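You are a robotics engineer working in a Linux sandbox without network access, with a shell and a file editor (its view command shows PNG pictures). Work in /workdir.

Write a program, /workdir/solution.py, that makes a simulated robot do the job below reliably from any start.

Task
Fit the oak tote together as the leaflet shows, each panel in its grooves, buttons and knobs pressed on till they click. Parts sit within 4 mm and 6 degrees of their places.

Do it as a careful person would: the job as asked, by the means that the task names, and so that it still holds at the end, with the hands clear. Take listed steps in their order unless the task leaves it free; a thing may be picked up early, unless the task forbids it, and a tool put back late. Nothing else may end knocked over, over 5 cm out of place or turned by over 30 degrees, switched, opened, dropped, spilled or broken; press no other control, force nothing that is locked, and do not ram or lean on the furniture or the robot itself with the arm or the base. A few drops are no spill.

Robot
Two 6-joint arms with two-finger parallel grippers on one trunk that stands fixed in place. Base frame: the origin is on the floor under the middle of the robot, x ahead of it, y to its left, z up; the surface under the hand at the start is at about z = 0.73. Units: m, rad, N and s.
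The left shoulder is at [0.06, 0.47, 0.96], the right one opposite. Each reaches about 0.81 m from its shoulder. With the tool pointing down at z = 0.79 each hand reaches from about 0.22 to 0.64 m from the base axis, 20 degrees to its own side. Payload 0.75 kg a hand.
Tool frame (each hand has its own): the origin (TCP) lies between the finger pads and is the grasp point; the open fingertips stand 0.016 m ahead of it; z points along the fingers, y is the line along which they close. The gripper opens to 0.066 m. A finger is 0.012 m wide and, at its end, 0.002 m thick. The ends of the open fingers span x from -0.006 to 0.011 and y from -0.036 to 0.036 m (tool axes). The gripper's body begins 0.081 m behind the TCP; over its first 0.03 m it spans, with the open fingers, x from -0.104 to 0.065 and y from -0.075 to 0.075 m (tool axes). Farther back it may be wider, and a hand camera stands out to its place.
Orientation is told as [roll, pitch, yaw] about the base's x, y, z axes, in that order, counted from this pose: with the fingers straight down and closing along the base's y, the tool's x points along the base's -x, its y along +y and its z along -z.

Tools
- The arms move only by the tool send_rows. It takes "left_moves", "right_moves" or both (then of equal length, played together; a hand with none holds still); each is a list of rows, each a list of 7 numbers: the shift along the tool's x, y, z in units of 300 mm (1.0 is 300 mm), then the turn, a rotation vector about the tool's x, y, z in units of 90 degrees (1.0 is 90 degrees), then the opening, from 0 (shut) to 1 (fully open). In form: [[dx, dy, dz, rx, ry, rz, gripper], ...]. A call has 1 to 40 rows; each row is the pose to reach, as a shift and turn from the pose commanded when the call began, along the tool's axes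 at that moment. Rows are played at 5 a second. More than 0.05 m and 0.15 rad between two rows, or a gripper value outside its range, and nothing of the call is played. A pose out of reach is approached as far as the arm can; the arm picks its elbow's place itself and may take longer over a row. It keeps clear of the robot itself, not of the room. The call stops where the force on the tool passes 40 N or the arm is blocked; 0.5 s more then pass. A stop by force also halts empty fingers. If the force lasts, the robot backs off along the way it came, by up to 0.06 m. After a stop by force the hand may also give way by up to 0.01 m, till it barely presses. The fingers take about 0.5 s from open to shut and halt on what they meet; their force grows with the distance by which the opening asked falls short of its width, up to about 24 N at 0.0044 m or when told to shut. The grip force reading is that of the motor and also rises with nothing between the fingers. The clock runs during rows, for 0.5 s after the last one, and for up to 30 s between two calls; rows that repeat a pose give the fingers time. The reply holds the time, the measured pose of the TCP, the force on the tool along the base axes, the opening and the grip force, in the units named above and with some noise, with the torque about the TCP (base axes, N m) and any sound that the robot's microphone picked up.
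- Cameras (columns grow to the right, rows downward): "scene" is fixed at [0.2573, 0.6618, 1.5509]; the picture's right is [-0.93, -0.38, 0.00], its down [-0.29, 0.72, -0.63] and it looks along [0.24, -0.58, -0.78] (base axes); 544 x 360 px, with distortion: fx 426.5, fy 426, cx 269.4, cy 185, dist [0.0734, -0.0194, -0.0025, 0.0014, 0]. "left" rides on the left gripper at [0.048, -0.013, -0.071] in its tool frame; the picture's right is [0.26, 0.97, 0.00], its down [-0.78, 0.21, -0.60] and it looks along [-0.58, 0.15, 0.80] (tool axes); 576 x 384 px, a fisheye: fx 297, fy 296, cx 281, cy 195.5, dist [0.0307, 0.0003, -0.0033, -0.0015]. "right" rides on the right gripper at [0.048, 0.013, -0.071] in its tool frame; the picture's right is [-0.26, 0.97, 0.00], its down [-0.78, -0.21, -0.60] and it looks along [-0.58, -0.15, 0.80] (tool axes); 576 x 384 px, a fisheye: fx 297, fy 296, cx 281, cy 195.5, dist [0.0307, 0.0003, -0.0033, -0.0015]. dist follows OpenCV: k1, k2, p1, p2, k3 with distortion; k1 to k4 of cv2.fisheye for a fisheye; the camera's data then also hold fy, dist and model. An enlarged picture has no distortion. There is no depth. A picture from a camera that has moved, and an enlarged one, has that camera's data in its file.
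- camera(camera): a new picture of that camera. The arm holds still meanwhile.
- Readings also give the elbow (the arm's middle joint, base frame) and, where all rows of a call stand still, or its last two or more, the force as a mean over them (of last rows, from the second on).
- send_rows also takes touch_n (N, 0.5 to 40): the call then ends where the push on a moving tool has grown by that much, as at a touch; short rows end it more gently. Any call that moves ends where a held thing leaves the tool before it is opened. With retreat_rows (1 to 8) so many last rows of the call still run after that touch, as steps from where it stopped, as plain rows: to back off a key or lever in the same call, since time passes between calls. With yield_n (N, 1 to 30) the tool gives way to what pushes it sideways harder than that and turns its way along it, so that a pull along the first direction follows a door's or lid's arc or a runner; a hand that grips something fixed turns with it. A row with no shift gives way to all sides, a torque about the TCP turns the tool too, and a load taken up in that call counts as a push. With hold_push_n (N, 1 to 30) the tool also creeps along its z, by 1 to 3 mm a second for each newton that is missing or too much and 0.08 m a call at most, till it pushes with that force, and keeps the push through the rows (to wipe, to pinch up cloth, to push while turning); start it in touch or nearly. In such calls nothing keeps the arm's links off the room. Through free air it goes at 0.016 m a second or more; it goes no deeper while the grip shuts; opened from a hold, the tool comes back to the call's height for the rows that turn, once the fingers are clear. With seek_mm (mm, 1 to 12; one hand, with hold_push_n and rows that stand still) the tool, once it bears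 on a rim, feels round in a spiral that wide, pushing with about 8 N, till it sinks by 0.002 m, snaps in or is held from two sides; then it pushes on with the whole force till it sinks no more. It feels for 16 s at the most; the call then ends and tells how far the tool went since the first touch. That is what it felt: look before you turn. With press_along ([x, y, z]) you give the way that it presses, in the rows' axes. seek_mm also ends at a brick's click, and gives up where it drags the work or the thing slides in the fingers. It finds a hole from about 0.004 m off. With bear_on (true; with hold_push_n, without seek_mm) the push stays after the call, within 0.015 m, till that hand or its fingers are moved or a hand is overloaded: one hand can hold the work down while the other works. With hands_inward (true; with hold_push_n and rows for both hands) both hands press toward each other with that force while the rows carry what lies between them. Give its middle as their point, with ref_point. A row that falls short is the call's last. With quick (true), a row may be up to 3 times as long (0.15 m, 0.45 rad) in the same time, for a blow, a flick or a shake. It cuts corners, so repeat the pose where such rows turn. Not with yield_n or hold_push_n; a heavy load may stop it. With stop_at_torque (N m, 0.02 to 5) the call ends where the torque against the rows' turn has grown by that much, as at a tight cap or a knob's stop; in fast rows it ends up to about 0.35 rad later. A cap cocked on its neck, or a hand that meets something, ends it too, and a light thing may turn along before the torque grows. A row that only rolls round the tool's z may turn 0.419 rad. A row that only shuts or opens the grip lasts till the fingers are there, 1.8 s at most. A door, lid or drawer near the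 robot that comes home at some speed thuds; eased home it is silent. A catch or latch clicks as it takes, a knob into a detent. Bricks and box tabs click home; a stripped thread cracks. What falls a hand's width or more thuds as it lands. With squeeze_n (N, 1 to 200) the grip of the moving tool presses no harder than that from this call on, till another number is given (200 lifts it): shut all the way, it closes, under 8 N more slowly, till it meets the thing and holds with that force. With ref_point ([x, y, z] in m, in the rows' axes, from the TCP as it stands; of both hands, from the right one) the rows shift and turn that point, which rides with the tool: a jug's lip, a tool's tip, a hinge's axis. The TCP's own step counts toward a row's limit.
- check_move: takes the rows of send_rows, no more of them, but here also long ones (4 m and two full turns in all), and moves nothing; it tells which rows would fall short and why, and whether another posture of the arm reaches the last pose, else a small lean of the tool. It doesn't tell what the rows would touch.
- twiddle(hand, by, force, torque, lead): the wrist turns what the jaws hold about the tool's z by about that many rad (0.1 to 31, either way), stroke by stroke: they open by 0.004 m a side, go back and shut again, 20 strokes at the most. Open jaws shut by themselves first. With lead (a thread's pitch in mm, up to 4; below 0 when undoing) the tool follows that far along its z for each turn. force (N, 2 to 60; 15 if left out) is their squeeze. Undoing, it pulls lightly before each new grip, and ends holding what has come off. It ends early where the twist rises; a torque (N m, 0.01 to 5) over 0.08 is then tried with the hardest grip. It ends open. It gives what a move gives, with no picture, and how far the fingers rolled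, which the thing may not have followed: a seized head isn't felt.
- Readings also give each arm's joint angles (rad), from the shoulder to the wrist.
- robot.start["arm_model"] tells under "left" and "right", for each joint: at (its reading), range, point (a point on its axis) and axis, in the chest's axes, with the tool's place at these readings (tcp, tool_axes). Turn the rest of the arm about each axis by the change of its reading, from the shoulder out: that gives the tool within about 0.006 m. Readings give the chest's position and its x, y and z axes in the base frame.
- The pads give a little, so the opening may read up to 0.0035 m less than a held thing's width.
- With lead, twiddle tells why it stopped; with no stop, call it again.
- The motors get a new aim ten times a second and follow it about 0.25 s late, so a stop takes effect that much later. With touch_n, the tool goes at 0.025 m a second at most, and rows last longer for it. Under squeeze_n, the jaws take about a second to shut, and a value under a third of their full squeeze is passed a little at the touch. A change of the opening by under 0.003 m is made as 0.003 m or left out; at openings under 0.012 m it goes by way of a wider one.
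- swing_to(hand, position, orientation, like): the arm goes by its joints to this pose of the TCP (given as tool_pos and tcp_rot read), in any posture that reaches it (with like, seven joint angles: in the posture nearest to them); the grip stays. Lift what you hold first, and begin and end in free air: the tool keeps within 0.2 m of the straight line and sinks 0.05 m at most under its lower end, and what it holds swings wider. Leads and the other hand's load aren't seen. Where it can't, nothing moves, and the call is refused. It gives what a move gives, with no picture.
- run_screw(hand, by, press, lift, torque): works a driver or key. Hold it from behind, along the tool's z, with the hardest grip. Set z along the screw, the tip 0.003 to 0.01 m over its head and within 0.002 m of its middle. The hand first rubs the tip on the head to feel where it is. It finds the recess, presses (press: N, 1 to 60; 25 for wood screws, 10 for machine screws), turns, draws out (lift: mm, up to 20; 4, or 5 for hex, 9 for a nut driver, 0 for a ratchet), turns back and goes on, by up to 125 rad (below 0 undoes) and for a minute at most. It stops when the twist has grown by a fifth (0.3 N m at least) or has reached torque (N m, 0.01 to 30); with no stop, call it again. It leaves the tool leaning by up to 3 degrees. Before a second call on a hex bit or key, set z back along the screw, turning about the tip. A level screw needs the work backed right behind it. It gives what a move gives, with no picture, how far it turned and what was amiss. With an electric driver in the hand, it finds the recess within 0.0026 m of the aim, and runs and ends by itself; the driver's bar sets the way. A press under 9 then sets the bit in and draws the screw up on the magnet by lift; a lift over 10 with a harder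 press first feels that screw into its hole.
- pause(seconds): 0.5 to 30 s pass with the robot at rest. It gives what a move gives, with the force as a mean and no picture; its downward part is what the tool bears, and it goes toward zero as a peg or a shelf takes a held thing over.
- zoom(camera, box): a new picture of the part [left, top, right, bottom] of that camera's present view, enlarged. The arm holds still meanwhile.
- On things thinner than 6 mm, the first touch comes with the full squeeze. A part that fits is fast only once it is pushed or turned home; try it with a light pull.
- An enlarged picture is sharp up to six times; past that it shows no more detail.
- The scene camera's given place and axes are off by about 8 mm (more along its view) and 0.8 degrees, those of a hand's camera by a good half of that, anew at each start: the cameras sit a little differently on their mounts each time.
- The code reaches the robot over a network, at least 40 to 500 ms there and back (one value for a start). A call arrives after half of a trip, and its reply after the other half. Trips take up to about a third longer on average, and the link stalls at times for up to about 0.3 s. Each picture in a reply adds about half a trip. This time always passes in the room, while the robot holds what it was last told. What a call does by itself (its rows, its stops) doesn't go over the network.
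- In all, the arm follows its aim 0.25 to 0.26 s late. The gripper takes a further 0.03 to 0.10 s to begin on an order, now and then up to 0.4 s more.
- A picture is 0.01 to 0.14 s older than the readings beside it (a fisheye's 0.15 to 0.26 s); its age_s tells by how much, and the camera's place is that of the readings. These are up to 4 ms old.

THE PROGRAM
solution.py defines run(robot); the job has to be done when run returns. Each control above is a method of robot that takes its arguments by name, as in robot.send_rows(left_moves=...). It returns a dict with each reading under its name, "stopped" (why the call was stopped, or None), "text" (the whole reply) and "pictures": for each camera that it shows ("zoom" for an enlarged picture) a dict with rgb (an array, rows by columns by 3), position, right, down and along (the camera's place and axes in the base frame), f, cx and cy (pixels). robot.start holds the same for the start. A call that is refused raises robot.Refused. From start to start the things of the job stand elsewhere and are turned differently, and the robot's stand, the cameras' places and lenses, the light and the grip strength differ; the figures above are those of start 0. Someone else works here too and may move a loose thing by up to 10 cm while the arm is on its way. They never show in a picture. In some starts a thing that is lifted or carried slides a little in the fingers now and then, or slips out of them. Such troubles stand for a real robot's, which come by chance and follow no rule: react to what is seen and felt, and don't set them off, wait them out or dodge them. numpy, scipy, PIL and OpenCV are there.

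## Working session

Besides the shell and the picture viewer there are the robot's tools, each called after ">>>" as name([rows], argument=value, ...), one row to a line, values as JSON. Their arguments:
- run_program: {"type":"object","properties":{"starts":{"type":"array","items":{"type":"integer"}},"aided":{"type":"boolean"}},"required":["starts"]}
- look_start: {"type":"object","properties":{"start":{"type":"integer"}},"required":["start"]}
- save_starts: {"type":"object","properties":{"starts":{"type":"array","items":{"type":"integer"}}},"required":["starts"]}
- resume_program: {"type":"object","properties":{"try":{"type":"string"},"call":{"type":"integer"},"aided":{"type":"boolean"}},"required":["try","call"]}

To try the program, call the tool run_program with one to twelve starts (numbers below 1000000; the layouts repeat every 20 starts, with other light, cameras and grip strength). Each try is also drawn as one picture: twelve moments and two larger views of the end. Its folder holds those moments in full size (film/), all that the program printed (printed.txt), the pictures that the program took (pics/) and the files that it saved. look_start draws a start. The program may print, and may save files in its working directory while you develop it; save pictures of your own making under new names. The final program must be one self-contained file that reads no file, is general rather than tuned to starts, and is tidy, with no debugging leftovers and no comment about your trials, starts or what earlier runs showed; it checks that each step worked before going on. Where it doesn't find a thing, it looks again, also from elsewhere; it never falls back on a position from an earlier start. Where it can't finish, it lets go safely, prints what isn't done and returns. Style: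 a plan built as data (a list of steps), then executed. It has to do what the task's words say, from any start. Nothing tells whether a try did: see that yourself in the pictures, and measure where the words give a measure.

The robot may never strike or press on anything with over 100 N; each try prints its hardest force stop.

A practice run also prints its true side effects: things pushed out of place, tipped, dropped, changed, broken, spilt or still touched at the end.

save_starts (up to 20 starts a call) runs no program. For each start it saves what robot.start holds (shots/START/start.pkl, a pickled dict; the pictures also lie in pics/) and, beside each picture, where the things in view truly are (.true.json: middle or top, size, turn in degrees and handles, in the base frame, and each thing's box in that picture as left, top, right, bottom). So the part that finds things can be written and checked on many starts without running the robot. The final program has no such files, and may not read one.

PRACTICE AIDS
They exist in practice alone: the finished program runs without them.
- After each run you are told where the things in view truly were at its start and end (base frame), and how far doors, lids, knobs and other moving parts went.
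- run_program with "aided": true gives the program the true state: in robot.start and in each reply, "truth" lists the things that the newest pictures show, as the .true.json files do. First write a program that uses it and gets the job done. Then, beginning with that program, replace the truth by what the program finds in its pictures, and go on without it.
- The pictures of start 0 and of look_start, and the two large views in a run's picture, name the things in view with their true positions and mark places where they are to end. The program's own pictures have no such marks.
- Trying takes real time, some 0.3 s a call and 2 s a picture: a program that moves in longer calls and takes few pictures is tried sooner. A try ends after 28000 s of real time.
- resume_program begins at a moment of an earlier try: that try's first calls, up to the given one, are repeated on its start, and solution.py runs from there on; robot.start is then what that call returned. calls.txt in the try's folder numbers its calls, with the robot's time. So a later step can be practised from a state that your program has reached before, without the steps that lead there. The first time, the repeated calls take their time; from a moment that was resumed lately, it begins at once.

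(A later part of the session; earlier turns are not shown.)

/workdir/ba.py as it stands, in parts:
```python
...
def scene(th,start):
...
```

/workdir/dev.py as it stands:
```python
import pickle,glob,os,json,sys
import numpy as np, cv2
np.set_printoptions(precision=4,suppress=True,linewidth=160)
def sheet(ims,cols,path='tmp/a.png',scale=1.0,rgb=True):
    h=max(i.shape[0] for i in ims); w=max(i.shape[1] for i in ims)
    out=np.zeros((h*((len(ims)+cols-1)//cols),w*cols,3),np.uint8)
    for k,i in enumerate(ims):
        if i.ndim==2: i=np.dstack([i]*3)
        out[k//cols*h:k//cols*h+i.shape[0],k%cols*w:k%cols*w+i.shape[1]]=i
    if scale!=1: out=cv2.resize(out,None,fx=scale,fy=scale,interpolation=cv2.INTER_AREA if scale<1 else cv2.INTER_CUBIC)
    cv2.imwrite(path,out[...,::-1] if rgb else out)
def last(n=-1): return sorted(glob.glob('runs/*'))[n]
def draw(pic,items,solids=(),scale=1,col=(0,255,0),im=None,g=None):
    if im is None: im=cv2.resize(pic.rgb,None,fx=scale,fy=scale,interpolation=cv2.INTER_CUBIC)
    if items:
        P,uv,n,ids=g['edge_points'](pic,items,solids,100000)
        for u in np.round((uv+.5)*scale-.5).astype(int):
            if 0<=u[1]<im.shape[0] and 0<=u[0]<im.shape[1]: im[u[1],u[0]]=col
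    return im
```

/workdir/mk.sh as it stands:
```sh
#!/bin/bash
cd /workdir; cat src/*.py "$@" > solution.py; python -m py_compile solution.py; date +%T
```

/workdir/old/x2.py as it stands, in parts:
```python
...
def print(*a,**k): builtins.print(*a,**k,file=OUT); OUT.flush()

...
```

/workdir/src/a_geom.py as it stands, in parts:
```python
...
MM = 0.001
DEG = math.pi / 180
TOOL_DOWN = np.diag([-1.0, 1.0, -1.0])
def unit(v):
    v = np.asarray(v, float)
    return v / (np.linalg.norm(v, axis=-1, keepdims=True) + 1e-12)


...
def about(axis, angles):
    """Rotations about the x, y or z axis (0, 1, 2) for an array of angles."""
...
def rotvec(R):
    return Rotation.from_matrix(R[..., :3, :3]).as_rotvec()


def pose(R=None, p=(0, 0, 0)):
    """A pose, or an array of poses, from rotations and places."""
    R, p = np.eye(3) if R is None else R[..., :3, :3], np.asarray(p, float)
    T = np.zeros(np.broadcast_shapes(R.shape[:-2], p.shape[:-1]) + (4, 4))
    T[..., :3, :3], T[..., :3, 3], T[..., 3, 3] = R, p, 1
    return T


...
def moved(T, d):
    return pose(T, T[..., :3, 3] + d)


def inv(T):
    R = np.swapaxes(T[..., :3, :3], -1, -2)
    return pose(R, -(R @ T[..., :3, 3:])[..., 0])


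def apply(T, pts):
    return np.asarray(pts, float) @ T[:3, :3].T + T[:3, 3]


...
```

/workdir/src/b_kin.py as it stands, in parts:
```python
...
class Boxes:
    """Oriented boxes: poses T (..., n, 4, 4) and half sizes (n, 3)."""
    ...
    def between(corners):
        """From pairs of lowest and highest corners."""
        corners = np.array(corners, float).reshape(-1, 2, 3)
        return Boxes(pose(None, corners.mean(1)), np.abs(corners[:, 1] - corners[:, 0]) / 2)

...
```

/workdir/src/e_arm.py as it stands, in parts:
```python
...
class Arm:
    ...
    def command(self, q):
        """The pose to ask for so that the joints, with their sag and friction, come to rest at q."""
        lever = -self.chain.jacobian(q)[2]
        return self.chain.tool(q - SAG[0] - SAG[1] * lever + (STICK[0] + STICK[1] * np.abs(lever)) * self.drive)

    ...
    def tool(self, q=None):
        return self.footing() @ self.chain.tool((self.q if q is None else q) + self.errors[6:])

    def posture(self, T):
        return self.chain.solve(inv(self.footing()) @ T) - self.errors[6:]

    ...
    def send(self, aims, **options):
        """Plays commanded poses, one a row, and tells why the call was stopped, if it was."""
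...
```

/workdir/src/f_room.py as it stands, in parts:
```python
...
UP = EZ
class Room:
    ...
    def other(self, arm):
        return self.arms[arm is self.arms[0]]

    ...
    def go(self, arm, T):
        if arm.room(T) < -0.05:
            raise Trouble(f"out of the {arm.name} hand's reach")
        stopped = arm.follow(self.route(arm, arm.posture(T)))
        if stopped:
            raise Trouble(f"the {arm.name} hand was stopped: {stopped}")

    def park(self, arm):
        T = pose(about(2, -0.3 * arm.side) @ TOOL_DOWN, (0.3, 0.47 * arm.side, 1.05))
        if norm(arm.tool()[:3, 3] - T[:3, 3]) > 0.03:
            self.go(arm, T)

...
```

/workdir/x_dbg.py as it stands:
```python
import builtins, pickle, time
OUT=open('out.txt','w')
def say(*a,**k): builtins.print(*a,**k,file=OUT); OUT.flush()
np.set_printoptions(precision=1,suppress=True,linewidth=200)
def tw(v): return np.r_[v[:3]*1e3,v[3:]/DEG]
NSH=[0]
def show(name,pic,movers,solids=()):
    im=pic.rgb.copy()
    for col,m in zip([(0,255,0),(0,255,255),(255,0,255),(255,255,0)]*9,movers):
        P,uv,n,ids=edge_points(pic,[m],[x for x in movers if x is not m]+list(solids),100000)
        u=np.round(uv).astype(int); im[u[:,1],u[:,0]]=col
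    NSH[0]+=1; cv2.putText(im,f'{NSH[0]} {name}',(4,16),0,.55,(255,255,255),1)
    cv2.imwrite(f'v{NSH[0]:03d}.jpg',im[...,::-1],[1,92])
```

```bash
cd /workdir; cat runs/012*/out.txt | cut -c1-400
```

```text
[0. 0. 0. 0. 0. 0.] [ 2.6  6.9  0.1 -1.7  5.7  4.3] [ 2.2  6.8 -0.1 -1.6  7.9  3.1] [420.2 129.5 940.2] [  -4. -440. -782.]
[0. 0. 0. 0. 0. 0.] [ 1.5  6.2  1.5 -1.   5.1  2.9] [ 2.2  6.8 -0.1 -1.6  5.9  3.1] [420.3 130.  940.1] [  -4. -440. -782.]
[0. 0. 0. 0. 0. 0.] [ 1.4  6.4  2.3 -0.8  4.1  2.6] [ 2.2  6.8 -0.1 -1.6  5.9  3.1] [420.3 130.1 939.8] [  -4. -440. -782.]
[0. 0. 0. 0. 0. 0.] [ 1.9  6.9  2.6 -1.1  3.2  3.3] [ 2.2  6.8  1.9 -1.6  5.9  3.1] [420.2 129.9 939.5] [  -4. -440. -782.]
[0. 0. 0. 0. 0. 0.] [ 2.1  7.8  1.3 -1.4  5.6  3.7] [ 1.2  8.8  1.9 -1.6  5.9  3.1] [420.1 129.9 939.3] [  -4. -438. -782.]
[0. 0. 0. 0. 0. 0.] [ 1.9  8.   2.2 -1.3  4.6  3.4] [ 1.2  8.8  1.9 -1.6  5.9  3.1] [420.1 130.  939. ] [  -4. -438. -782.]
[1.3 3.7 3.  2.7 2.7 2.7] [ 2.3  7.6  6.  -1.2  1.1  5.4] [1.2 8.8 4.9 0.4 2.9 3.1] [419.6 130.2 938.1] [  -5. -438. -780.]
[2.7 7.3 6.  5.3 5.3 5.3] [ 3.4 10.5 11.4 -0.6  2.9  7.7] [2.2 9.8 9.9 0.4 3.9 7.1] [417.7 131.1 934.6] [  -7. -428. -778.]
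[ 4. 11.  9.  8.  8.  8.] [ 3.9 20.6 11.   6.4 12.2  8.4] [ 2.2 20.8  9.9  7.4 12.9  7.1] [415.5 131.5 929. ] [ -15. -409. -772.]
[ 5.3 14.7 12.  10.7 10.7 10.7] [ 3.8 25.8 10.3  8.  13.8  9.1] [ 2.2 25.8  9.9  9.4 12.9  7.1] [415.2 131.5 926.6] [ -17. -403. -770.]
[ 6.7 18.3 15.  13.3 13.3 13.3] [ 4.5 26.1 14.6 11.2 13.2 11. ] [ 4.2 25.8 13.9 12.4 12.9  7.1] [413.8 131.8 925. ] [ -21. -399. -766.]
[ 8. 22. 18. 16. 16. 16.] [ 6.6 29.1 16.5 11.7 14.3 14.4] [ 6.2 29.8 15.9 12.4 15.9 12.1] [412.4 131.6 922.8] [ -23. -393. -764.]
[ 6.7 18.3 15.  13.3 13.3 13.3] [ 6.2 31.8 16.1 16.9 19.1 11.2] [ 6.2 30.8 15.9 14.4 21.9 12.1] [411.4 131.8 921.3] [ -27. -386. -763.]
[ 5.3 14.7 12.  10.7 10.7 10.7] [ 7.  31.4 16.   9.5 16.5 14.6] [ 6.2 30.8 15.9 10.4 15.9 14.1] [412.2 131.9 921.7] [ -21. -389. -766.]
[ 4. 11.  9.  8.  8.  8.] [ 6.7 31.4 12.2  6.1 16.2 13.2] [ 6.2 30.8 11.9  5.4 17.9 14.1] [413.5 131.5 923. ] [ -17. -393. -770.]
[2.7 7.3 6.  5.3 5.3 5.3] [ 6.8 30.7 12.4  3.4 14.7 12.3] [ 6.2 30.8  9.9  3.4 15.9 12.1] [413.9 131.6 923.4] [ -14. -395. -773.]
[1.3 3.7 3.  2.7 2.7 2.7] [ 7.1 30.7 11.2 -1.3  5.8 12.4] [ 6.2 30.8  9.9 -1.6  7.9 12.1] [415.7 130.6 924.5] [  -9. -405. -777.]
[0. 0. 0. 0. 0. 0.] [ 4.9 31.2  4.7 -6.6 -0.3 11.5] [ 4.2 30.8  4.9 -4.6  2.9  8.1] [419.2 129.8 927. ] [  -3. -417. -780.]
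[-1.3 -3.7 -3.  -2.7 -2.7 -2.7] [ 3.7 31.1 -0.1 -3.7  2.6 -1.7] [ 4.2 30.8 -0.1 -4.6  2.9 -1.9] [420.  129.3 928.5] [   0. -419. -791.]
[-2.7 -7.3 -6.  -5.3 -5.3 -5.3] [ 0.6 28.8 -4.7 -4.6  6.6 -8.3] [ 1.2 29.8 -4.1 -4.6  5.9 -8.9] [421.7 130.  931. ] [   4. -422. -796.]
[ -4. -11.  -9.  -8.  -8.  -8.] [ 0.2 17.7 -3.1 -8.3 -5.2 -8.4] [ -0.8  18.8  -4.1  -6.6  -3.1 -12.9] [423.6 129.2 936.9] [   9. -443. -799.]
[ -5.3 -14.7 -12.  -10.7 -10.7 -10.7] [ -1.2  12.9  -5.  -11.5  -7.6 -10.7] [ -2.8  11.8  -4.1 -10.6  -8.1 -13.9] [425.2 129.3 940.2] [  14. -452. -803.]
[ -6.7 -18.3 -15.  -13.3 -13.3 -13.3] [ -2.1  11.6  -8.2 -10.9  -5.1 -11.9] [ -2.8  11.8  -9.1 -10.6  -3.1 -13.9] [425.8 129.2 941.8] [  14. -454. -803.]
[ -8. -22. -18. -16. -16. -16.] [ -6.9   8.1  -9.8 -10.9 -10.2 -20.4] [ -7.8   8.8  -9.1 -11.6 -10.1 -19.9] [428.5 130.  944.6] [  19. -464. -808.]
[ -8. -22. -18. -16. -16. -16.] [ -6.7   6.9  -8.9 -10.8 -11.9 -20.3] [ -7.8   6.8  -9.1 -11.6 -11.1 -19.9] [428.5 129.9 945. ] [  19. -466. -808.]
[ -8. -22. -18. -16. -16. -16.] [ -7.    5.7  -8.2 -10.4 -13.3 -20.7] [ -7.8   6.8  -9.1 -11.6 -11.1 -19.9] [428.6 129.9 945.5] [  19. -468. -808.]
[ -8. -22. -18. -16. -16. -16.] [ -7.8   4.6  -8.9  -9.7 -12.6 -22. ] [ -7.8   4.8  -9.1 -11.6 -11.1 -19.9] [428.9 130.1 946.2] [  19. -469. -808.]
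[ -8. -22. -18. -16. -16. -16.] [ -8.1   3.5  -8.   -9.4 -14.4 -22.4] [ -7.8   4.8  -9.1 -11.6 -11.1 -19.9] [429.  130.1 946.6] [  19. -471. -808.]
[ -8. -22. -15. -16. -16. -16.] [ -7.6   3.6  -8.2 -14.1 -16.6 -20.2] [ -7.8   2.8  -7.1 -13.6 -17.1 -19.9] [429.6 130.1 946.8] [  23. -473. -810.]
[ -8. -22. -12. -16. -16. -16.] [ -7.5   2.9  -6.8 -15.7 -17.4 -18.9] [ -7.8   2.8  -7.1 -15.6 -17.1 -19.9] [429.5 130.4 946.7] [  24. -473. -810.]
[ -8. -22.  -9. -16. -16. -16.] [ -7.2   2.3  -1.9 -16.1 -19.7 -18.4] [ -7.8   2.8  -2.1 -15.6 -18.1 -19.9] [428.7 131.  945.4] [  24. -471. -810.]
[ -8. -22.  -6. -16. -16. -16.] [ -7.3   1.9  -1.3 -11.4 -19.6 -22. ] [ -7.8   1.8  -2.1 -11.6 -18.1 -22.9] [428.2 130.7 945.4] [  21. -471. -810.]
[ -8. -22.  -3. -16. -16. -16.] [ -7.1   1.    3.  -12.4 -21.  -20.3] [ -7.8   1.8   1.9 -11.6 -18.1 -22.9] [427.5 131.4 944.4] [  21. -469. -809.]
[ -8. -22.   0. -16. -16. -16.] [ -7.5   1.1   3.1 -11.7 -13.2 -23.1] [ -7.8   1.8   1.9 -11.6 -11.1 -24.9] [426.5 132.4 943.6] [  21. -461. -811.]
[ -8. -22.   3. -16. -16. -16.] [ -7.5   0.6   3.5 -11.7 -13.1 -23.2] [ -7.8   1.8   1.9 -11.6 -11.1 -24.9] [426.4 132.5 943.7] [  21. -461. -811.]
[ -8. -22.   6. -16. -16. -16.] [ -7.9   0.   10.6 -11.1 -15.7 -25.1] [ -7.8  -0.2   9.9 -11.6 -13.1 -24.9] [425.3 133.7 941.6] [  21. -457. -812.]
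[ -8. -22.   9. -16. -16. -16.] [ -8.2  -0.3  16.6 -10.9 -20.3 -25.5] [ -7.8  -0.2  15.9 -11.6 -20.1 -24.9] [424.7 134.4 940. ] [  21. -456. -812.]
[ -8. -22.  12. -16. -16. -16.] [ -8.7   0.3  17.  -14.2 -15.3 -15.6] [ -7.8  -0.2  16.9 -17.6 -13.1 -13.9] [424.4 135.6 939.1] [  19. -450. -803.]
[ -8. -22.  15. -16. -16. -16.] [ -8.1  -0.   17.1 -15.9 -15.2 -12. ] [ -7.8  -0.2  16.9 -18.6 -13.1 -10.9] [424.3 135.6 939.2] [  19. -450. -801.]
[ -8. -22.  18. -16. -16. -16.] [ -8.   -0.   19.  -16.  -17.  -11.8] [ -7.8  -0.2  18.9 -18.6 -15.1 -10.9] [424.1 135.7 938.7] [  19. -450. -801.]
[0. 0. 0. 0. 0. 0.] [ 1.   6.7 13.7 -8.5 -1.   5.9] [ 1.2  6.8 11.9 -6.6  0.9  3.1] [419.3 132.7 935.9] [   2. -433. -784.]

[0. 0. 0. 0. 0. 0.] [  0.2  10.4  10.9 -13.2   9.9  13.2] [ -0.9  10.4  11.8 -10.3  10.3   9.2] [528.3  18.4 943.9] [   7. -792. -789.]
[0. 0. 0. 0. 0. 0.] [  0.3  11.1   9.4 -13.4  10.8  13.6] [ -0.9  10.4   9.8 -10.3  10.3   9.2] [528.4  18.2 944. ] [   7. -792. -789.]
[0. 0. 0. 0. 0. 0.] [  0.3  10.9  10.7 -13.2   7.6  13.4] [ -0.9  11.4   9.8 -10.3  10.3   9.2] [528.5  18.1 944. ] [   7. -794. -789.]
[0. 0. 0. 0. 0. 0.] [-0.8 11.4  9.7 -8.4  8.1  7. ] [ -0.9  11.4   9.8 -10.3   8.3   9.2] [528.8  18.2 944. ] [   7. -794. -791.]
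[0. 0. 0. 0. 0. 0.] [-0.7 12.2  8.4 -8.7  8.7  7.3] [ -0.9  11.4   8.8 -10.3   8.3   9.2] [528.9  18.  944. ] [   7. -794. -791.]
[0. 0. 0. 0. 0. 0.] [-0.5 12.5  8.1 -8.9  8.6  7.6] [  0.1  11.4   8.8 -10.3   8.3   9.2] [528.9  17.9 943.9] [   7. -794. -791.]
[1.3 3.7 3.  2.7 2.7 2.7] [-0.  16.9  8.7 -5.2  5.7  9.5] [ 0.1 17.4  8.8 -6.3  7.3 11.2] [528.6  17.3 941.2] [   0. -792. -784.]
[2.7 7.3 6.  5.3 5.3 5.3] [ 0.3 17.  12.8 12.5  7.  -4.6] [ 0.1 17.4 11.8 12.7  8.3 -4.8] [526.5  16.7 939.3] [ -10. -787. -782.]
[ 4. 11.  9.  8.  8.  8.] [ 0.3 21.5 12.5  9.3  7.7 -0.3] [ 0.1 22.4 11.8 12.7  8.3 -4.8] [526.6  17.  936.4] [ -10. -782. -780.]
[ 5.3 14.7 12.  10.7 10.7 10.7] [ 0.6 27.  12.8 23.  11.  -0.9] [ 0.1 27.4 11.8 21.7 12.3 -0.8] [525.1  16.4 932.3] [ -28. -773. -764.]
[ 6.7 18.3 15.  13.3 13.3 13.3] [ 4.8 29.3 13.6  9.  17.5 16.1] [ 4.1 29.4 13.8 12.7 19.3 11.2] [523.2  16.2 929.5] [ -26. -763. -762.]
[ 8. 22. 18. 16. 16. 16.] [ 3.9 32.  20.9 16.1 16.6  8.5] [ 4.1 32.4 18.8 12.7 19.3 11.2] [521.9  17.3 924.8] [ -28. -754. -763.]
[ 6.7 18.3 15.  13.3 13.3 13.3] [ 4.3 33.  20.1 16.4 14.4 11.4] [ 4.1 32.4 20.8 15.7 15.3 11.2] [522.1  16.8 924.8] [ -31. -756. -759.]
[ 5.3 14.7 12.  10.7 10.7 10.7] [ 3.7 33.  21.  23.9 12.  -7.4] [ 4.1 32.4 20.8 22.7 14.3 -6.8] [522.   16.5 924.8] [ -23. -758. -775.]
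[ 4. 11.  9.  8.  8.  8.] [ 3.5 33.6 15.2 19.9 14.  -6.1] [ 4.1 32.4 15.8 21.7 15.3 -7.8] [523.1  16.1 926.5] [ -19. -761. -778.]
[2.7 7.3 6.  5.3 5.3 5.3] [ 2.2 33.7  7.8 18.9 12.4 -9.7] [  2.1  34.4   6.8  21.7  15.3 -13.8] [525.2  15.4 929.8] [ -14. -770. -783.]
[1.3 3.7 3.  2.7 2.7 2.7] [ 1.6 33.8  6.6 11.5  8.3 -1.5] [ 2.1 34.4  6.8 10.7 10.3 -0.8] [526.6  15.6 930.8] [ -12. -775. -780.]
[0. 0. 0. 0. 0. 0.] [ 2.4 34.1  2.3 -4.9 10.9  6.5] [ 2.1 32.4  2.8 -1.3 10.3  0.2] [527.7  15.9 932. ] [   2. -776. -790.]
[-1.3 -3.7 -3.  -2.7 -2.7 -2.7] [ 1.2 33.9  2.1 -8.2  4.3  2.3] [ 0.1 32.4  2.8 -1.3  5.3 -4.8] [529.2  16.  933.2] [  11. -783. -799.]
[-2.7 -7.3 -6.  -5.3 -5.3 -5.3] [ -1.4  32.    4.8   1.5  -6.4 -13. ] [ -0.9  32.4   2.8  -1.3  -3.7 -11.8] [530.5  16.  934.8] [  14. -793. -806.]
[ -4. -11.  -9.  -8.  -8.  -8.] [ -5.2  32.4   1.7   7.1  -4.7 -23.4] [ -4.9  32.4   1.8   5.7  -3.7 -21.8] [532.2  17.1 935.6] [  17. -794. -810.]
[ -5.3 -14.7 -12.  -10.7 -10.7 -10.7] [ -7.5  31.   -5.8   8.5  -0.8 -30.9] [ -7.9  31.4  -7.2   8.7   0.3 -30.8] [534.   17.2 939.2] [  23. -799. -817.]
[ -6.7 -18.3 -15.  -13.3 -13.3 -13.3] [ -8.3  25.1  -6.6  -9.1 -14.8 -17.1] [ -7.9  24.4  -7.2  -6.3 -11.7 -20.8] [537.1  17.3 945.4] [  35. -819. -820.]
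[ -8. -22. -18. -16. -16. -16.] [ -9.7  18.4  -5.7  -2.9 -12.  -26.9] [ -9.9  18.4  -7.2   0.7 -10.7 -30.8] [537.   17.9 949. ] [  37. -822. -825.]
[ -8. -22. -18. -16. -16. -16.] [-10.   18.7  -8.8  -0.8 -10.1 -29.5] [ -9.9  18.4  -7.2   0.7 -10.7 -30.8] [537.3  17.6 949.9] [  37. -823. -826.]
[ -8. -22. -18. -16. -16. -16.] [-10.   16.6  -6.9  -0.4 -11.9 -29.9] [ -9.9  17.4  -7.2   0.7 -10.7 -30.8] [537.2  17.7 950.7] [  37. -825. -826.]
[ -8. -22. -18. -16. -16. -16.] [-10.3  15.7  -6.9   0.4 -12.9 -30.7] [ -9.9  15.4  -7.2   0.7 -10.7 -30.8] [537.4  17.7 951.5] [  37. -827. -826.]
[ -8. -22. -18. -16. -16. -16.] [-10.7  14.2  -6.    1.3 -14.3 -31.6] [ -9.9  15.4  -7.2   0.7 -11.7 -30.8] [537.5  17.8 952.3] [  37. -829. -826.]
[ -8. -22. -15. -16. -16. -16.] [-10.2  13.6  -6.8  -3.8 -15.1 -26.7] [ -9.9  13.4  -7.2   0.7 -11.7 -30.8] [537.8  17.7 953.1] [  39. -831. -826.]
[ -8. -22. -12. -16. -16. -16.] [-10.4  13.2  -6.9  -2.6 -15.5 -27.1] [ -9.9  13.4  -7.2   0.7 -13.7 -30.8] [537.9  17.7 953.5] [  38. -832. -825.]
[ -8. -22.  -9. -16. -16. -16.] [-10.   12.5  -5.3  -3.2 -16.4 -26.3] [ -9.9  13.4  -7.2  -1.3 -13.7 -30.8] [537.6  17.7 953.4] [  38. -832. -825.]
[ -8. -22.  -6. -16. -16. -16.] [-10.4  12.9  -5.8  -7.2 -13.8 -27.8] [ -9.9  11.4  -5.2  -8.3 -11.7 -28.8] [537.8  18.3 952.9] [  45. -829. -832.]
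[ -8. -22.  -3. -16. -16. -16.] [-10.2  12.7  -3.4  -7.9 -12.9 -27.3] [ -9.9  11.4  -4.2  -8.3 -11.7 -27.8] [537.3  18.7 951.9] [  45. -826. -832.]
[ -8. -22.   0. -16. -16. -16.] [-10.6  11.6   8.3  -8.4 -23.5 -26.5] [ -9.9  11.4   6.8 -10.3 -18.7 -25.8] [536.7  19.7 949.1] [  45. -826. -831.]
[ -8. -22.   3. -16. -16. -16.] [-10.   11.    7.2 -11.1 -10.7 -21.5] [ -9.9  11.4   6.8 -10.3 -10.7 -23.8] [535.5  20.6 948.1] [  42. -815. -827.]
[ -8. -22.   6. -16. -16. -16.] [ -9.9  10.3   8.7 -11.3 -11.6 -21.3] [ -9.9  10.4   8.8 -10.3 -10.7 -23.8] [535.3  20.7 948. ] [  42. -815. -827.]
[ -8. -22.   9. -16. -16. -16.] [-10.5  10.6  15.6 -10.3 -16.7 -22.7] [ -9.9  10.4  15.8 -10.3 -15.7 -23.8] [534.9  21.5 945.6] [  42. -813. -827.]
[ -8. -22.  12. -16. -16. -16.] [ -9.6   9.4  17.6 -12.8 -10.6 -20.1] [ -9.9  10.4  16.8 -10.3  -8.7 -23.8] [533.7  22.1 944.6] [  42. -806. -827.]
[ -8. -22.  15. -16. -16. -16.] [-10.4   9.   18.4  -6.9 -11.9 -25.9] [ -9.9  10.4  16.8 -10.3  -8.7 -23.8] [533.7  22.1 944.7] [  40. -807. -827.]
[ -8. -22.  18. -16. -16. -16.] [ -9.5   8.4  21.7 -12.1 -17.7 -20.5] [ -9.9   8.4  18.8 -10.3 -13.7 -23.8] [533.7  22.  944.5] [  42. -810. -827.]
[0. 0. 0. 0. 0. 0.] [-2.9 11.9 10.1 -2.5  5.3  3. ] [-2.9 11.4  9.8 -1.3  5.3  0.2] [529.6  18.6 943.9] [   3. -796. -787.]

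t: 127.5
left_tool_pos: [0.5296, 0.0186, 0.9439]
left_tcp_rot: [0.003, -0.796, -0.787]
left_contact_force: [-8.8, 9.4, -0.6]
left_wrist_torque: [-0.23, -0.15, 0.05]
left_finger_gap: 0.0661
left_grip_force: 0.1
left_joint angles: [0.761, 0.614, 0.0, 1.251, 0.035, 0.48, -0.051]
left_elbow: [0.221, 0.3168, 1.1711]
right_tool_pos: [0.2982, -0.4686, 1.0481]
right_tcp_rot: [0.0, -0.002, 0.294]
right_contact_force: [0.5, 0.9, 1.1]
right_wrist_torque: [0.0, 0.0, 0.01]
right_finger_gap: 0.0661
right_grip_force: 0.0
right_joint angles: [0.005, -0.4, 0.0, 2.011, 0.0, 1.531, -0.288]
right_elbow: [-0.002, -0.47, 1.2589]
left joints allow a turn about the tool's z of: [2.967, -3.142]
chest position: [0.0001, -0.0, 0.9601]
chest axes: [[1.0, 0.0, 0.0], [0.0, 1.0, 0.0], [0.0, 0.0, 1.0]]
{'stopped': None, 't': 127.5, 'left_tool_pos': [0.5296, 0.0186, 0.9439], 'left_tcp_rot': [0.003, -0.796, -0.787], 'left_contact_force': [-8.8, 9.4, -0.6], 'left_wrist_torque': [-0.23, -0.15, 0.05], 'left_finger_gap': 0.0661, 'left_grip_force': 0.1, 'left_joint angles': [0.761, 0.614, 0.0, 1.251, 0.035, 0.48, -0.051], 'left_elbow': [0.221, 0.3168, 1.1711], 'right_tool_pos': [0.2982, -0.4686, 1.0481
```

```bash
cd /workdir; cat > x_e2.py <<'EOF'
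def run(robot):
    room=Room(robot); rng=np.random.default_rng(0)
    np.set_printoptions(precision=2)
    room.furniture=Boxes.between([[(.2,-1,0),(1.2,1,.86)],[(.72,-1,0),(1.2,1,1.1)]])
    for arm,x,y,az,t in[(room.arms[0],.42,.13,-45,25),(room.arms[0],.53,.02,-45,45),(room.arms[1],.42,.0,-90,30)]:
        room.park(room.other(arm)); s=arm.side
        T=pose(about(2,az*s*DEG)@about(1,-t*DEG)@TOOL_DOWN,(x,y*s,.93)); tip=apply(inv(T),T[:3,3]-UP*.05)
        room.go(arm,T)
        def cmd(P,extra=0,drive=None):
            q=arm.posture(P); arm.drive=drive; return arm.command(q+extra)
        for style,hs,wind in[('A',[15,15,10,5,0,0],0),('B',[15,15,0,0],0),('C',[15,15,9,5,2.5,1,0,0],0),('D',[15,15,10,5,0,0],1),('E',[15,15,12.5,10,7.5,5,2.5,0,0],0),('F',[15,15,10,5,0,0],2),('G',[30,30,20,10,0,0],0)]:
            E=[]
            for k in range(8):
                P=moved(T,rng.uniform(-1.5,1.5,3)*MM); rate=arm.posture(moved(P,-UP*MM))-arm.posture(P)
                d=np.where(np.abs(rate)>.4e-3,np.sign(rate),0); free=(d==0)*1.
                aims=[]
                for i,h in enumerate(hs):
                    if wind==1: aims.append(cmd(moved(P,UP*h*MM),-free*np.array([8,0,0,25,25,25])*1e-3*h/15,d+free))
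                    elif wind==2: aims.append(cmd(moved(P,UP*h*MM),-free*np.array([8,0,0,25,25,25])*1e-3*(i<2),d+free*(i<3)))
                    else: aims.append(cmd(moved(P,UP*h*MM),0,d*(1 if i>1 else -1)))
                arm.send(aims); e=np.r_[apply(arm.tool(),tip)-apply(P,tip),rotvec(arm.tool()@inv(P))]; e=tw(e); u=unit((P[:3,3]-arm.chain.shoulder)*(1,1,0))
                E.append([e[:3]@u,e[:3]@np.cross(UP,u),e[2],*e[3:]])
            E=np.array(E[1:]); say(style,'mean',E.mean(0),'sd',E.std(0,ddof=1))
        say(rate*1e3); arm.want=arm.q
EOF
./mk.sh x_dbg.py x_e2.py
```

```text
00:02:38
```

>>> run_program(starts=[0])

```text
start 0: the program crashed; ended at 244 s after 108 calls; force stops 0; side effects: none; picture: runs/013_start0/film.png
truly, at the start (base frame, m): corner post middle [0.591, 0.397, 0.787], turned -169.0 degrees; corner post middle [0.593, 0.229, 0.787], turned 108.0 degrees; corner post middle [0.356, 0.16, 0.787], turned -177.0 degrees; corner post middle [0.533, 0.177, 0.787], turned -68.0 degrees; tall post middle [0.52, 0.225, 0.835], turned -90.0 degrees; tall post middle [0.52, 0.291, 0.835], turned -90.0 degrees; ply panel middle [0.335, -0.23, 0.778], turned -90.0 degrees; ply panel middle [0.381, -0.23, 0.778], turned -90.0 degrees; ply panel middle [0.427, -0.23, 0.778], turned -90.0 degrees; ply panel middle [0.473, -0.23, 0.778], turned -90.0 degrees; ply panel middle [0.519, -0.23, 0.778], turned -90.0 degrees; ply panel middle [0.565, -0.23, 0.778], turned -90.0 degrees; carrying bar middle [0.307, -0.034, 0.749], turned 59.0 degrees; red button middle [0.274, 0.323, 0.746], turned -153.0 degrees; red button middle [0.631, 0.167, 0.748], turned -100.0 degrees; red button middle [0.379, 0.342, 0.748], turned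 -111.0 degrees
truly, at the end (base frame, m): corner post middle [0.591, 0.397, 0.787], turned -169.0 degrees; corner post middle [0.593, 0.229, 0.787], turned 108.0 degrees; corner post middle [0.356, 0.16, 0.787], turned -177.0 degrees; corner post middle [0.533, 0.177, 0.787], turned -68.0 degrees; tall post middle [0.52, 0.225, 0.835], turned -90.0 degrees; tall post middle [0.52, 0.291, 0.835], turned -90.0 degrees; ply panel middle [0.335, -0.23, 0.778], turned -90.0 degrees; ply panel middle [0.381, -0.23, 0.778], turned -90.0 degrees; ply panel middle [0.427, -0.23, 0.778], turned -90.0 degrees; ply panel middle [0.473, -0.23, 0.778], turned -90.0 degrees; ply panel middle [0.519, -0.23, 0.778], turned -90.0 degrees; ply panel middle [0.565, -0.23, 0.778], turned -90.0 degrees; carrying bar middle [0.307, -0.034, 0.749], turned 59.0 degrees; red button middle [0.274, 0.323, 0.746], turned -153.0 degrees; red button middle [0.631, 0.167, 0.748], turned -100.0 degrees; red button middle [0.379, 0.342, 0.748], turned -111.0 degrees
Traceback (most recent call last):
  File "solution.py", line 1203, in run
    arm.send(aims); e=np.r_[apply(arm.tool(),tip)-apply(P,tip),rotvec(arm.tool()@inv(P))]; e=tw(e); u=unit((P[:3,3]-arm.chain.shoulder)*(1,1,0))
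    ~~~~~~~~^^^^^^
  File "solution.py", line 743, in send
    self.note(self.robot.send_rows(**{self.name + "_moves": rows.tolist()}, **options))
              ~~~~~~~~~~~~~~~~~~~~^^^^^^^^^^^^^^^^^^^^^^^^^^^^^^^^^^^^^^^^^^^^^^^^^^^^
Refused: row 1 steps farther than a row can; nothing moved
```

```bash
cd /workdir; cat runs/013*/out.txt | cut -c1-400
```

```text
A mean [ 1.61 -0.78  0.67 -0.24 -0.34 -0.15] sd [0.53 0.69 0.87 0.07 0.12 0.11]
B mean [ 1.67  0.17  0.7  -0.21 -0.35 -0.12] sd [1.56 1.01 1.12 0.1  0.13 0.15]
C mean [ 1.06 -0.41  0.68 -0.27 -0.3  -0.11] sd [0.82 0.76 0.59 0.08 0.11 0.18]
D mean [ 0.64 -0.98 -1.22 -0.21  0.04 -0.05] sd [0.67 0.78 1.57 0.13 0.21 0.13]
E mean [ 0.91  0.24  1.08 -0.23 -0.35 -0.07] sd [0.54 0.47 0.68 0.06 0.13 0.12]
F mean [ 0.8   0.31 -0.21 -0.06 -0.08 -0.22] sd [0.48 0.54 1.5  0.17 0.15 0.2 ]
G mean [ 1.09  0.21  0.81 -0.23 -0.32 -0.1 ] sd [1.16 1.21 0.66 0.08 0.1  0.28]
[ 0.    1.33  1.65  0.07 -2.98 -0.09]
A mean [ 0.69  0.04  2.38 -0.31 -0.25 -0.05] sd [0.8  1.11 1.32 0.13 0.06 0.16]
B mean [-0.18  0.76  4.15 -0.35 -0.37 -0.06] sd [0.68 0.82 1.09 0.09 0.12 0.18]
C mean [ 0.34 -0.72  2.3  -0.34 -0.32 -0.08] sd [0.62 0.92 0.47 0.1  0.08 0.18]
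D mean [ 0.2  -0.81 -0.4  -0.23 -0.03  0.05] sd [0.78 0.75 2.57 0.16 0.16 0.06]
E mean [ 0.8  -0.57  3.01 -0.34 -0.33 -0.1 ] sd [0.37 1.44 0.49 0.1  0.15 0.19]
F mean [-0.44  0.06 -1.44  0.01 -0.    0.02] sd [0.61 1.08 2.39 0.18 0.15 0.15]
```

```bash
cd /workdir; ls runs/006_start0/pics | grep -c png; python - <<'EOF'
from dev import *
fs=sorted(glob.glob('runs/006_start0/pics/*zoom*.png')); print(len(fs))
ims=[cv2.putText(cv2.imread(f),os.path.basename(f)[:3],(5,40),0,1.5,(0,255,0),2) for f in fs]
sheet(ims,6,scale=.38,rgb=False)
EOF
```

```text
68
32
```

View /workdir/tmp/a.png

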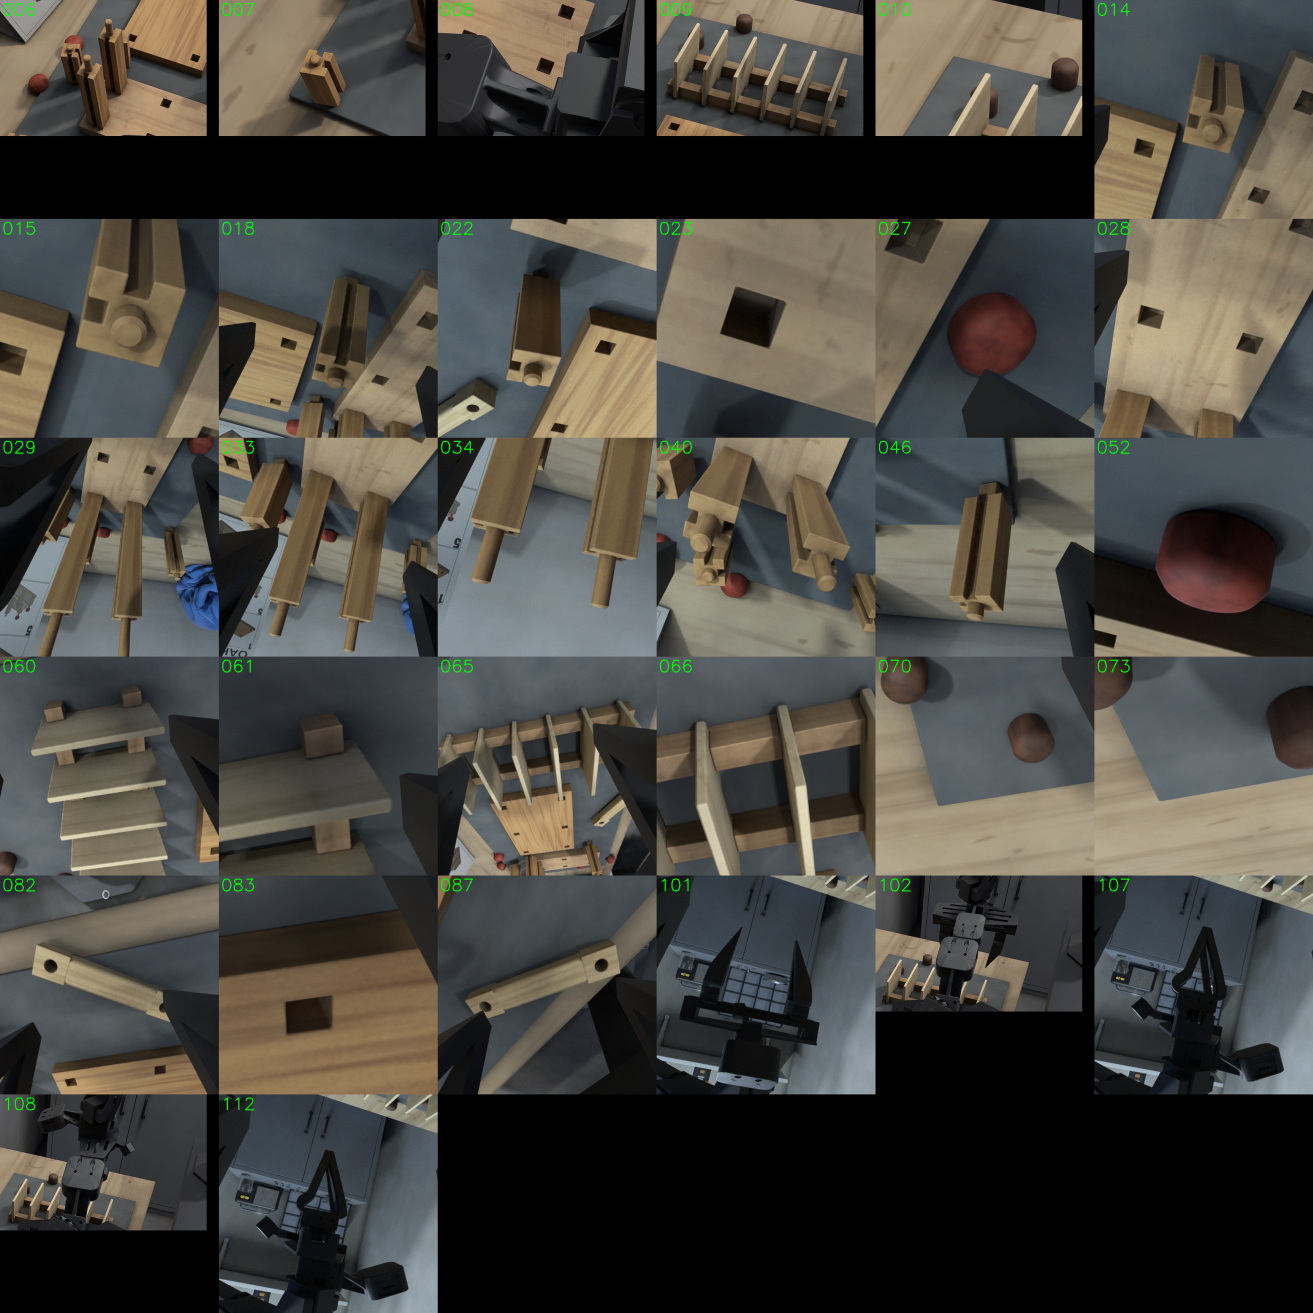

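```bash
cd /workdir; python - <<'EOF'
from dev import *
ims=[cv2.imread(glob.glob(f'runs/006_start0/pics/{n:03d}*zoom*.png')[0]) for n in (15,61,66,52,34,73)]
ims=[np.clip(i*1.5,0,255).astype(np.uint8) for i in ims]
sheet(ims,3,scale=.85,rgb=False)
EOF
```

```text
(no output)
```

View /workdir/tmp/a.png

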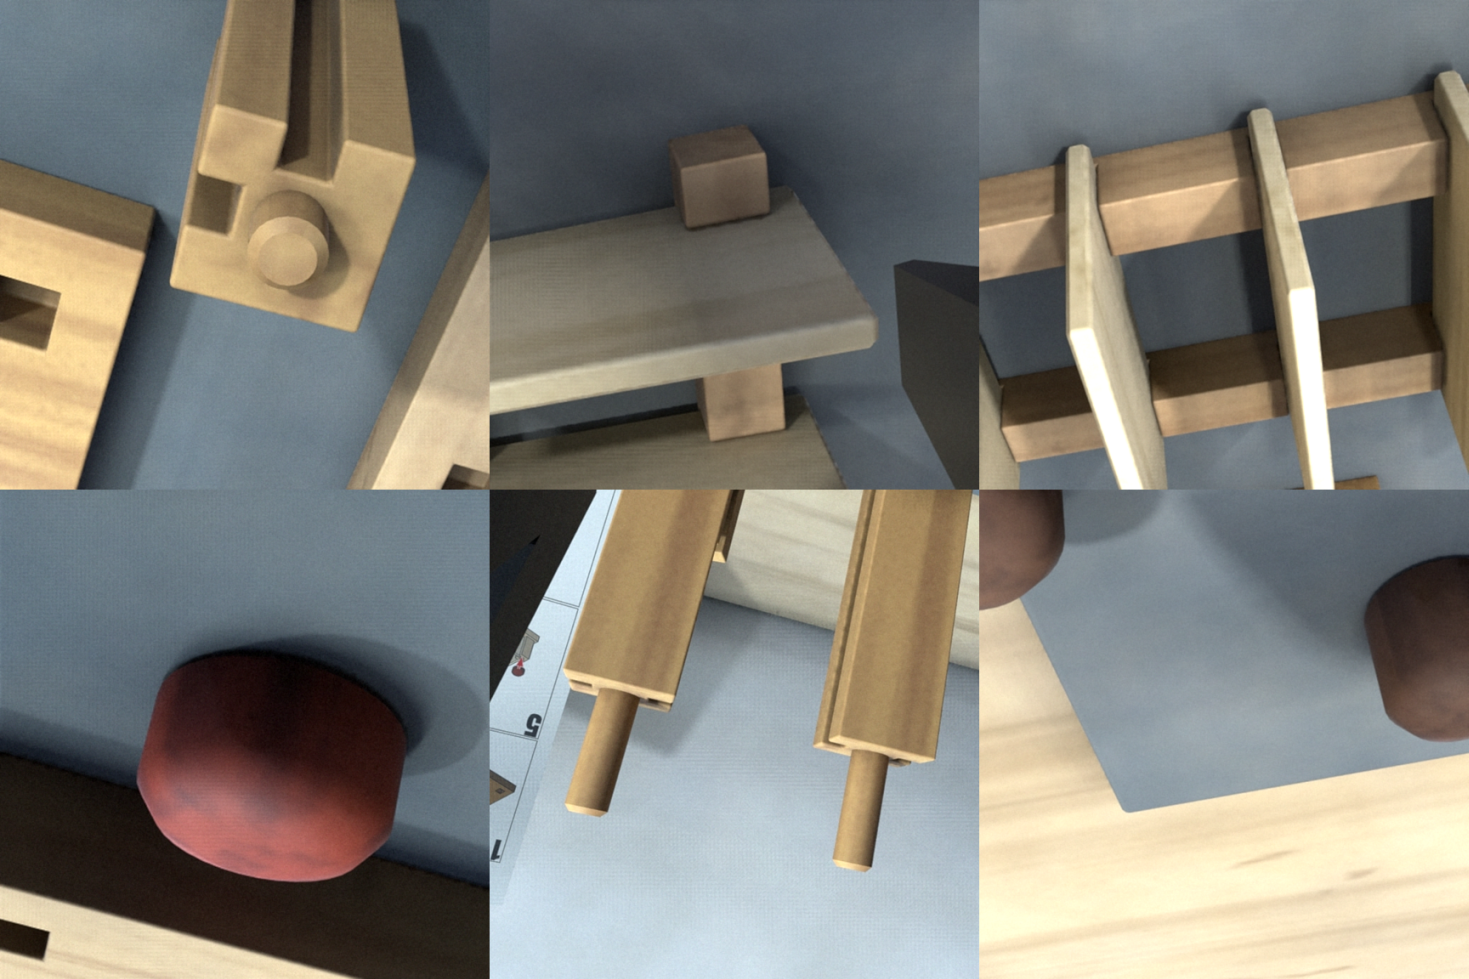

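```bash
cd /workdir; df -h . | tail -1
head -12 runs/010_start0/calls.txt | cut -c1-200; ls runs/010_start0/pics | head -8; python - <<'EOF'
import json,glob
for t in json.load(open(glob.glob('shots/0/pics/*scene.true.json')[0])): 
    if t['name'] in('red button','carrying bar'): print(t)
EOF
```

```text
/dev/vda        252G  1.9G   80G   3% /
1 5.0 s send_rows
2 8.8 s send_rows
3 9.2 s zoom
4 9.8 s zoom
5 13.4 s send_rows
6 13.8 s zoom
7 17.7 s send_rows
8 18.2 s zoom
9 22.6 s send_rows
10 23.0 s zoom
11 29.0 s send_rows
12 29.4 s zoom
000_left.json
000_left.png
000_right.json
000_right.png
000_scene.json
000_scene.png
004_zoom.json
004_zoom.pngTraceback (most recent call last):
  File "<stdin>", line 3, in <module>
TypeError: string indices must be integers, not 'str'
```

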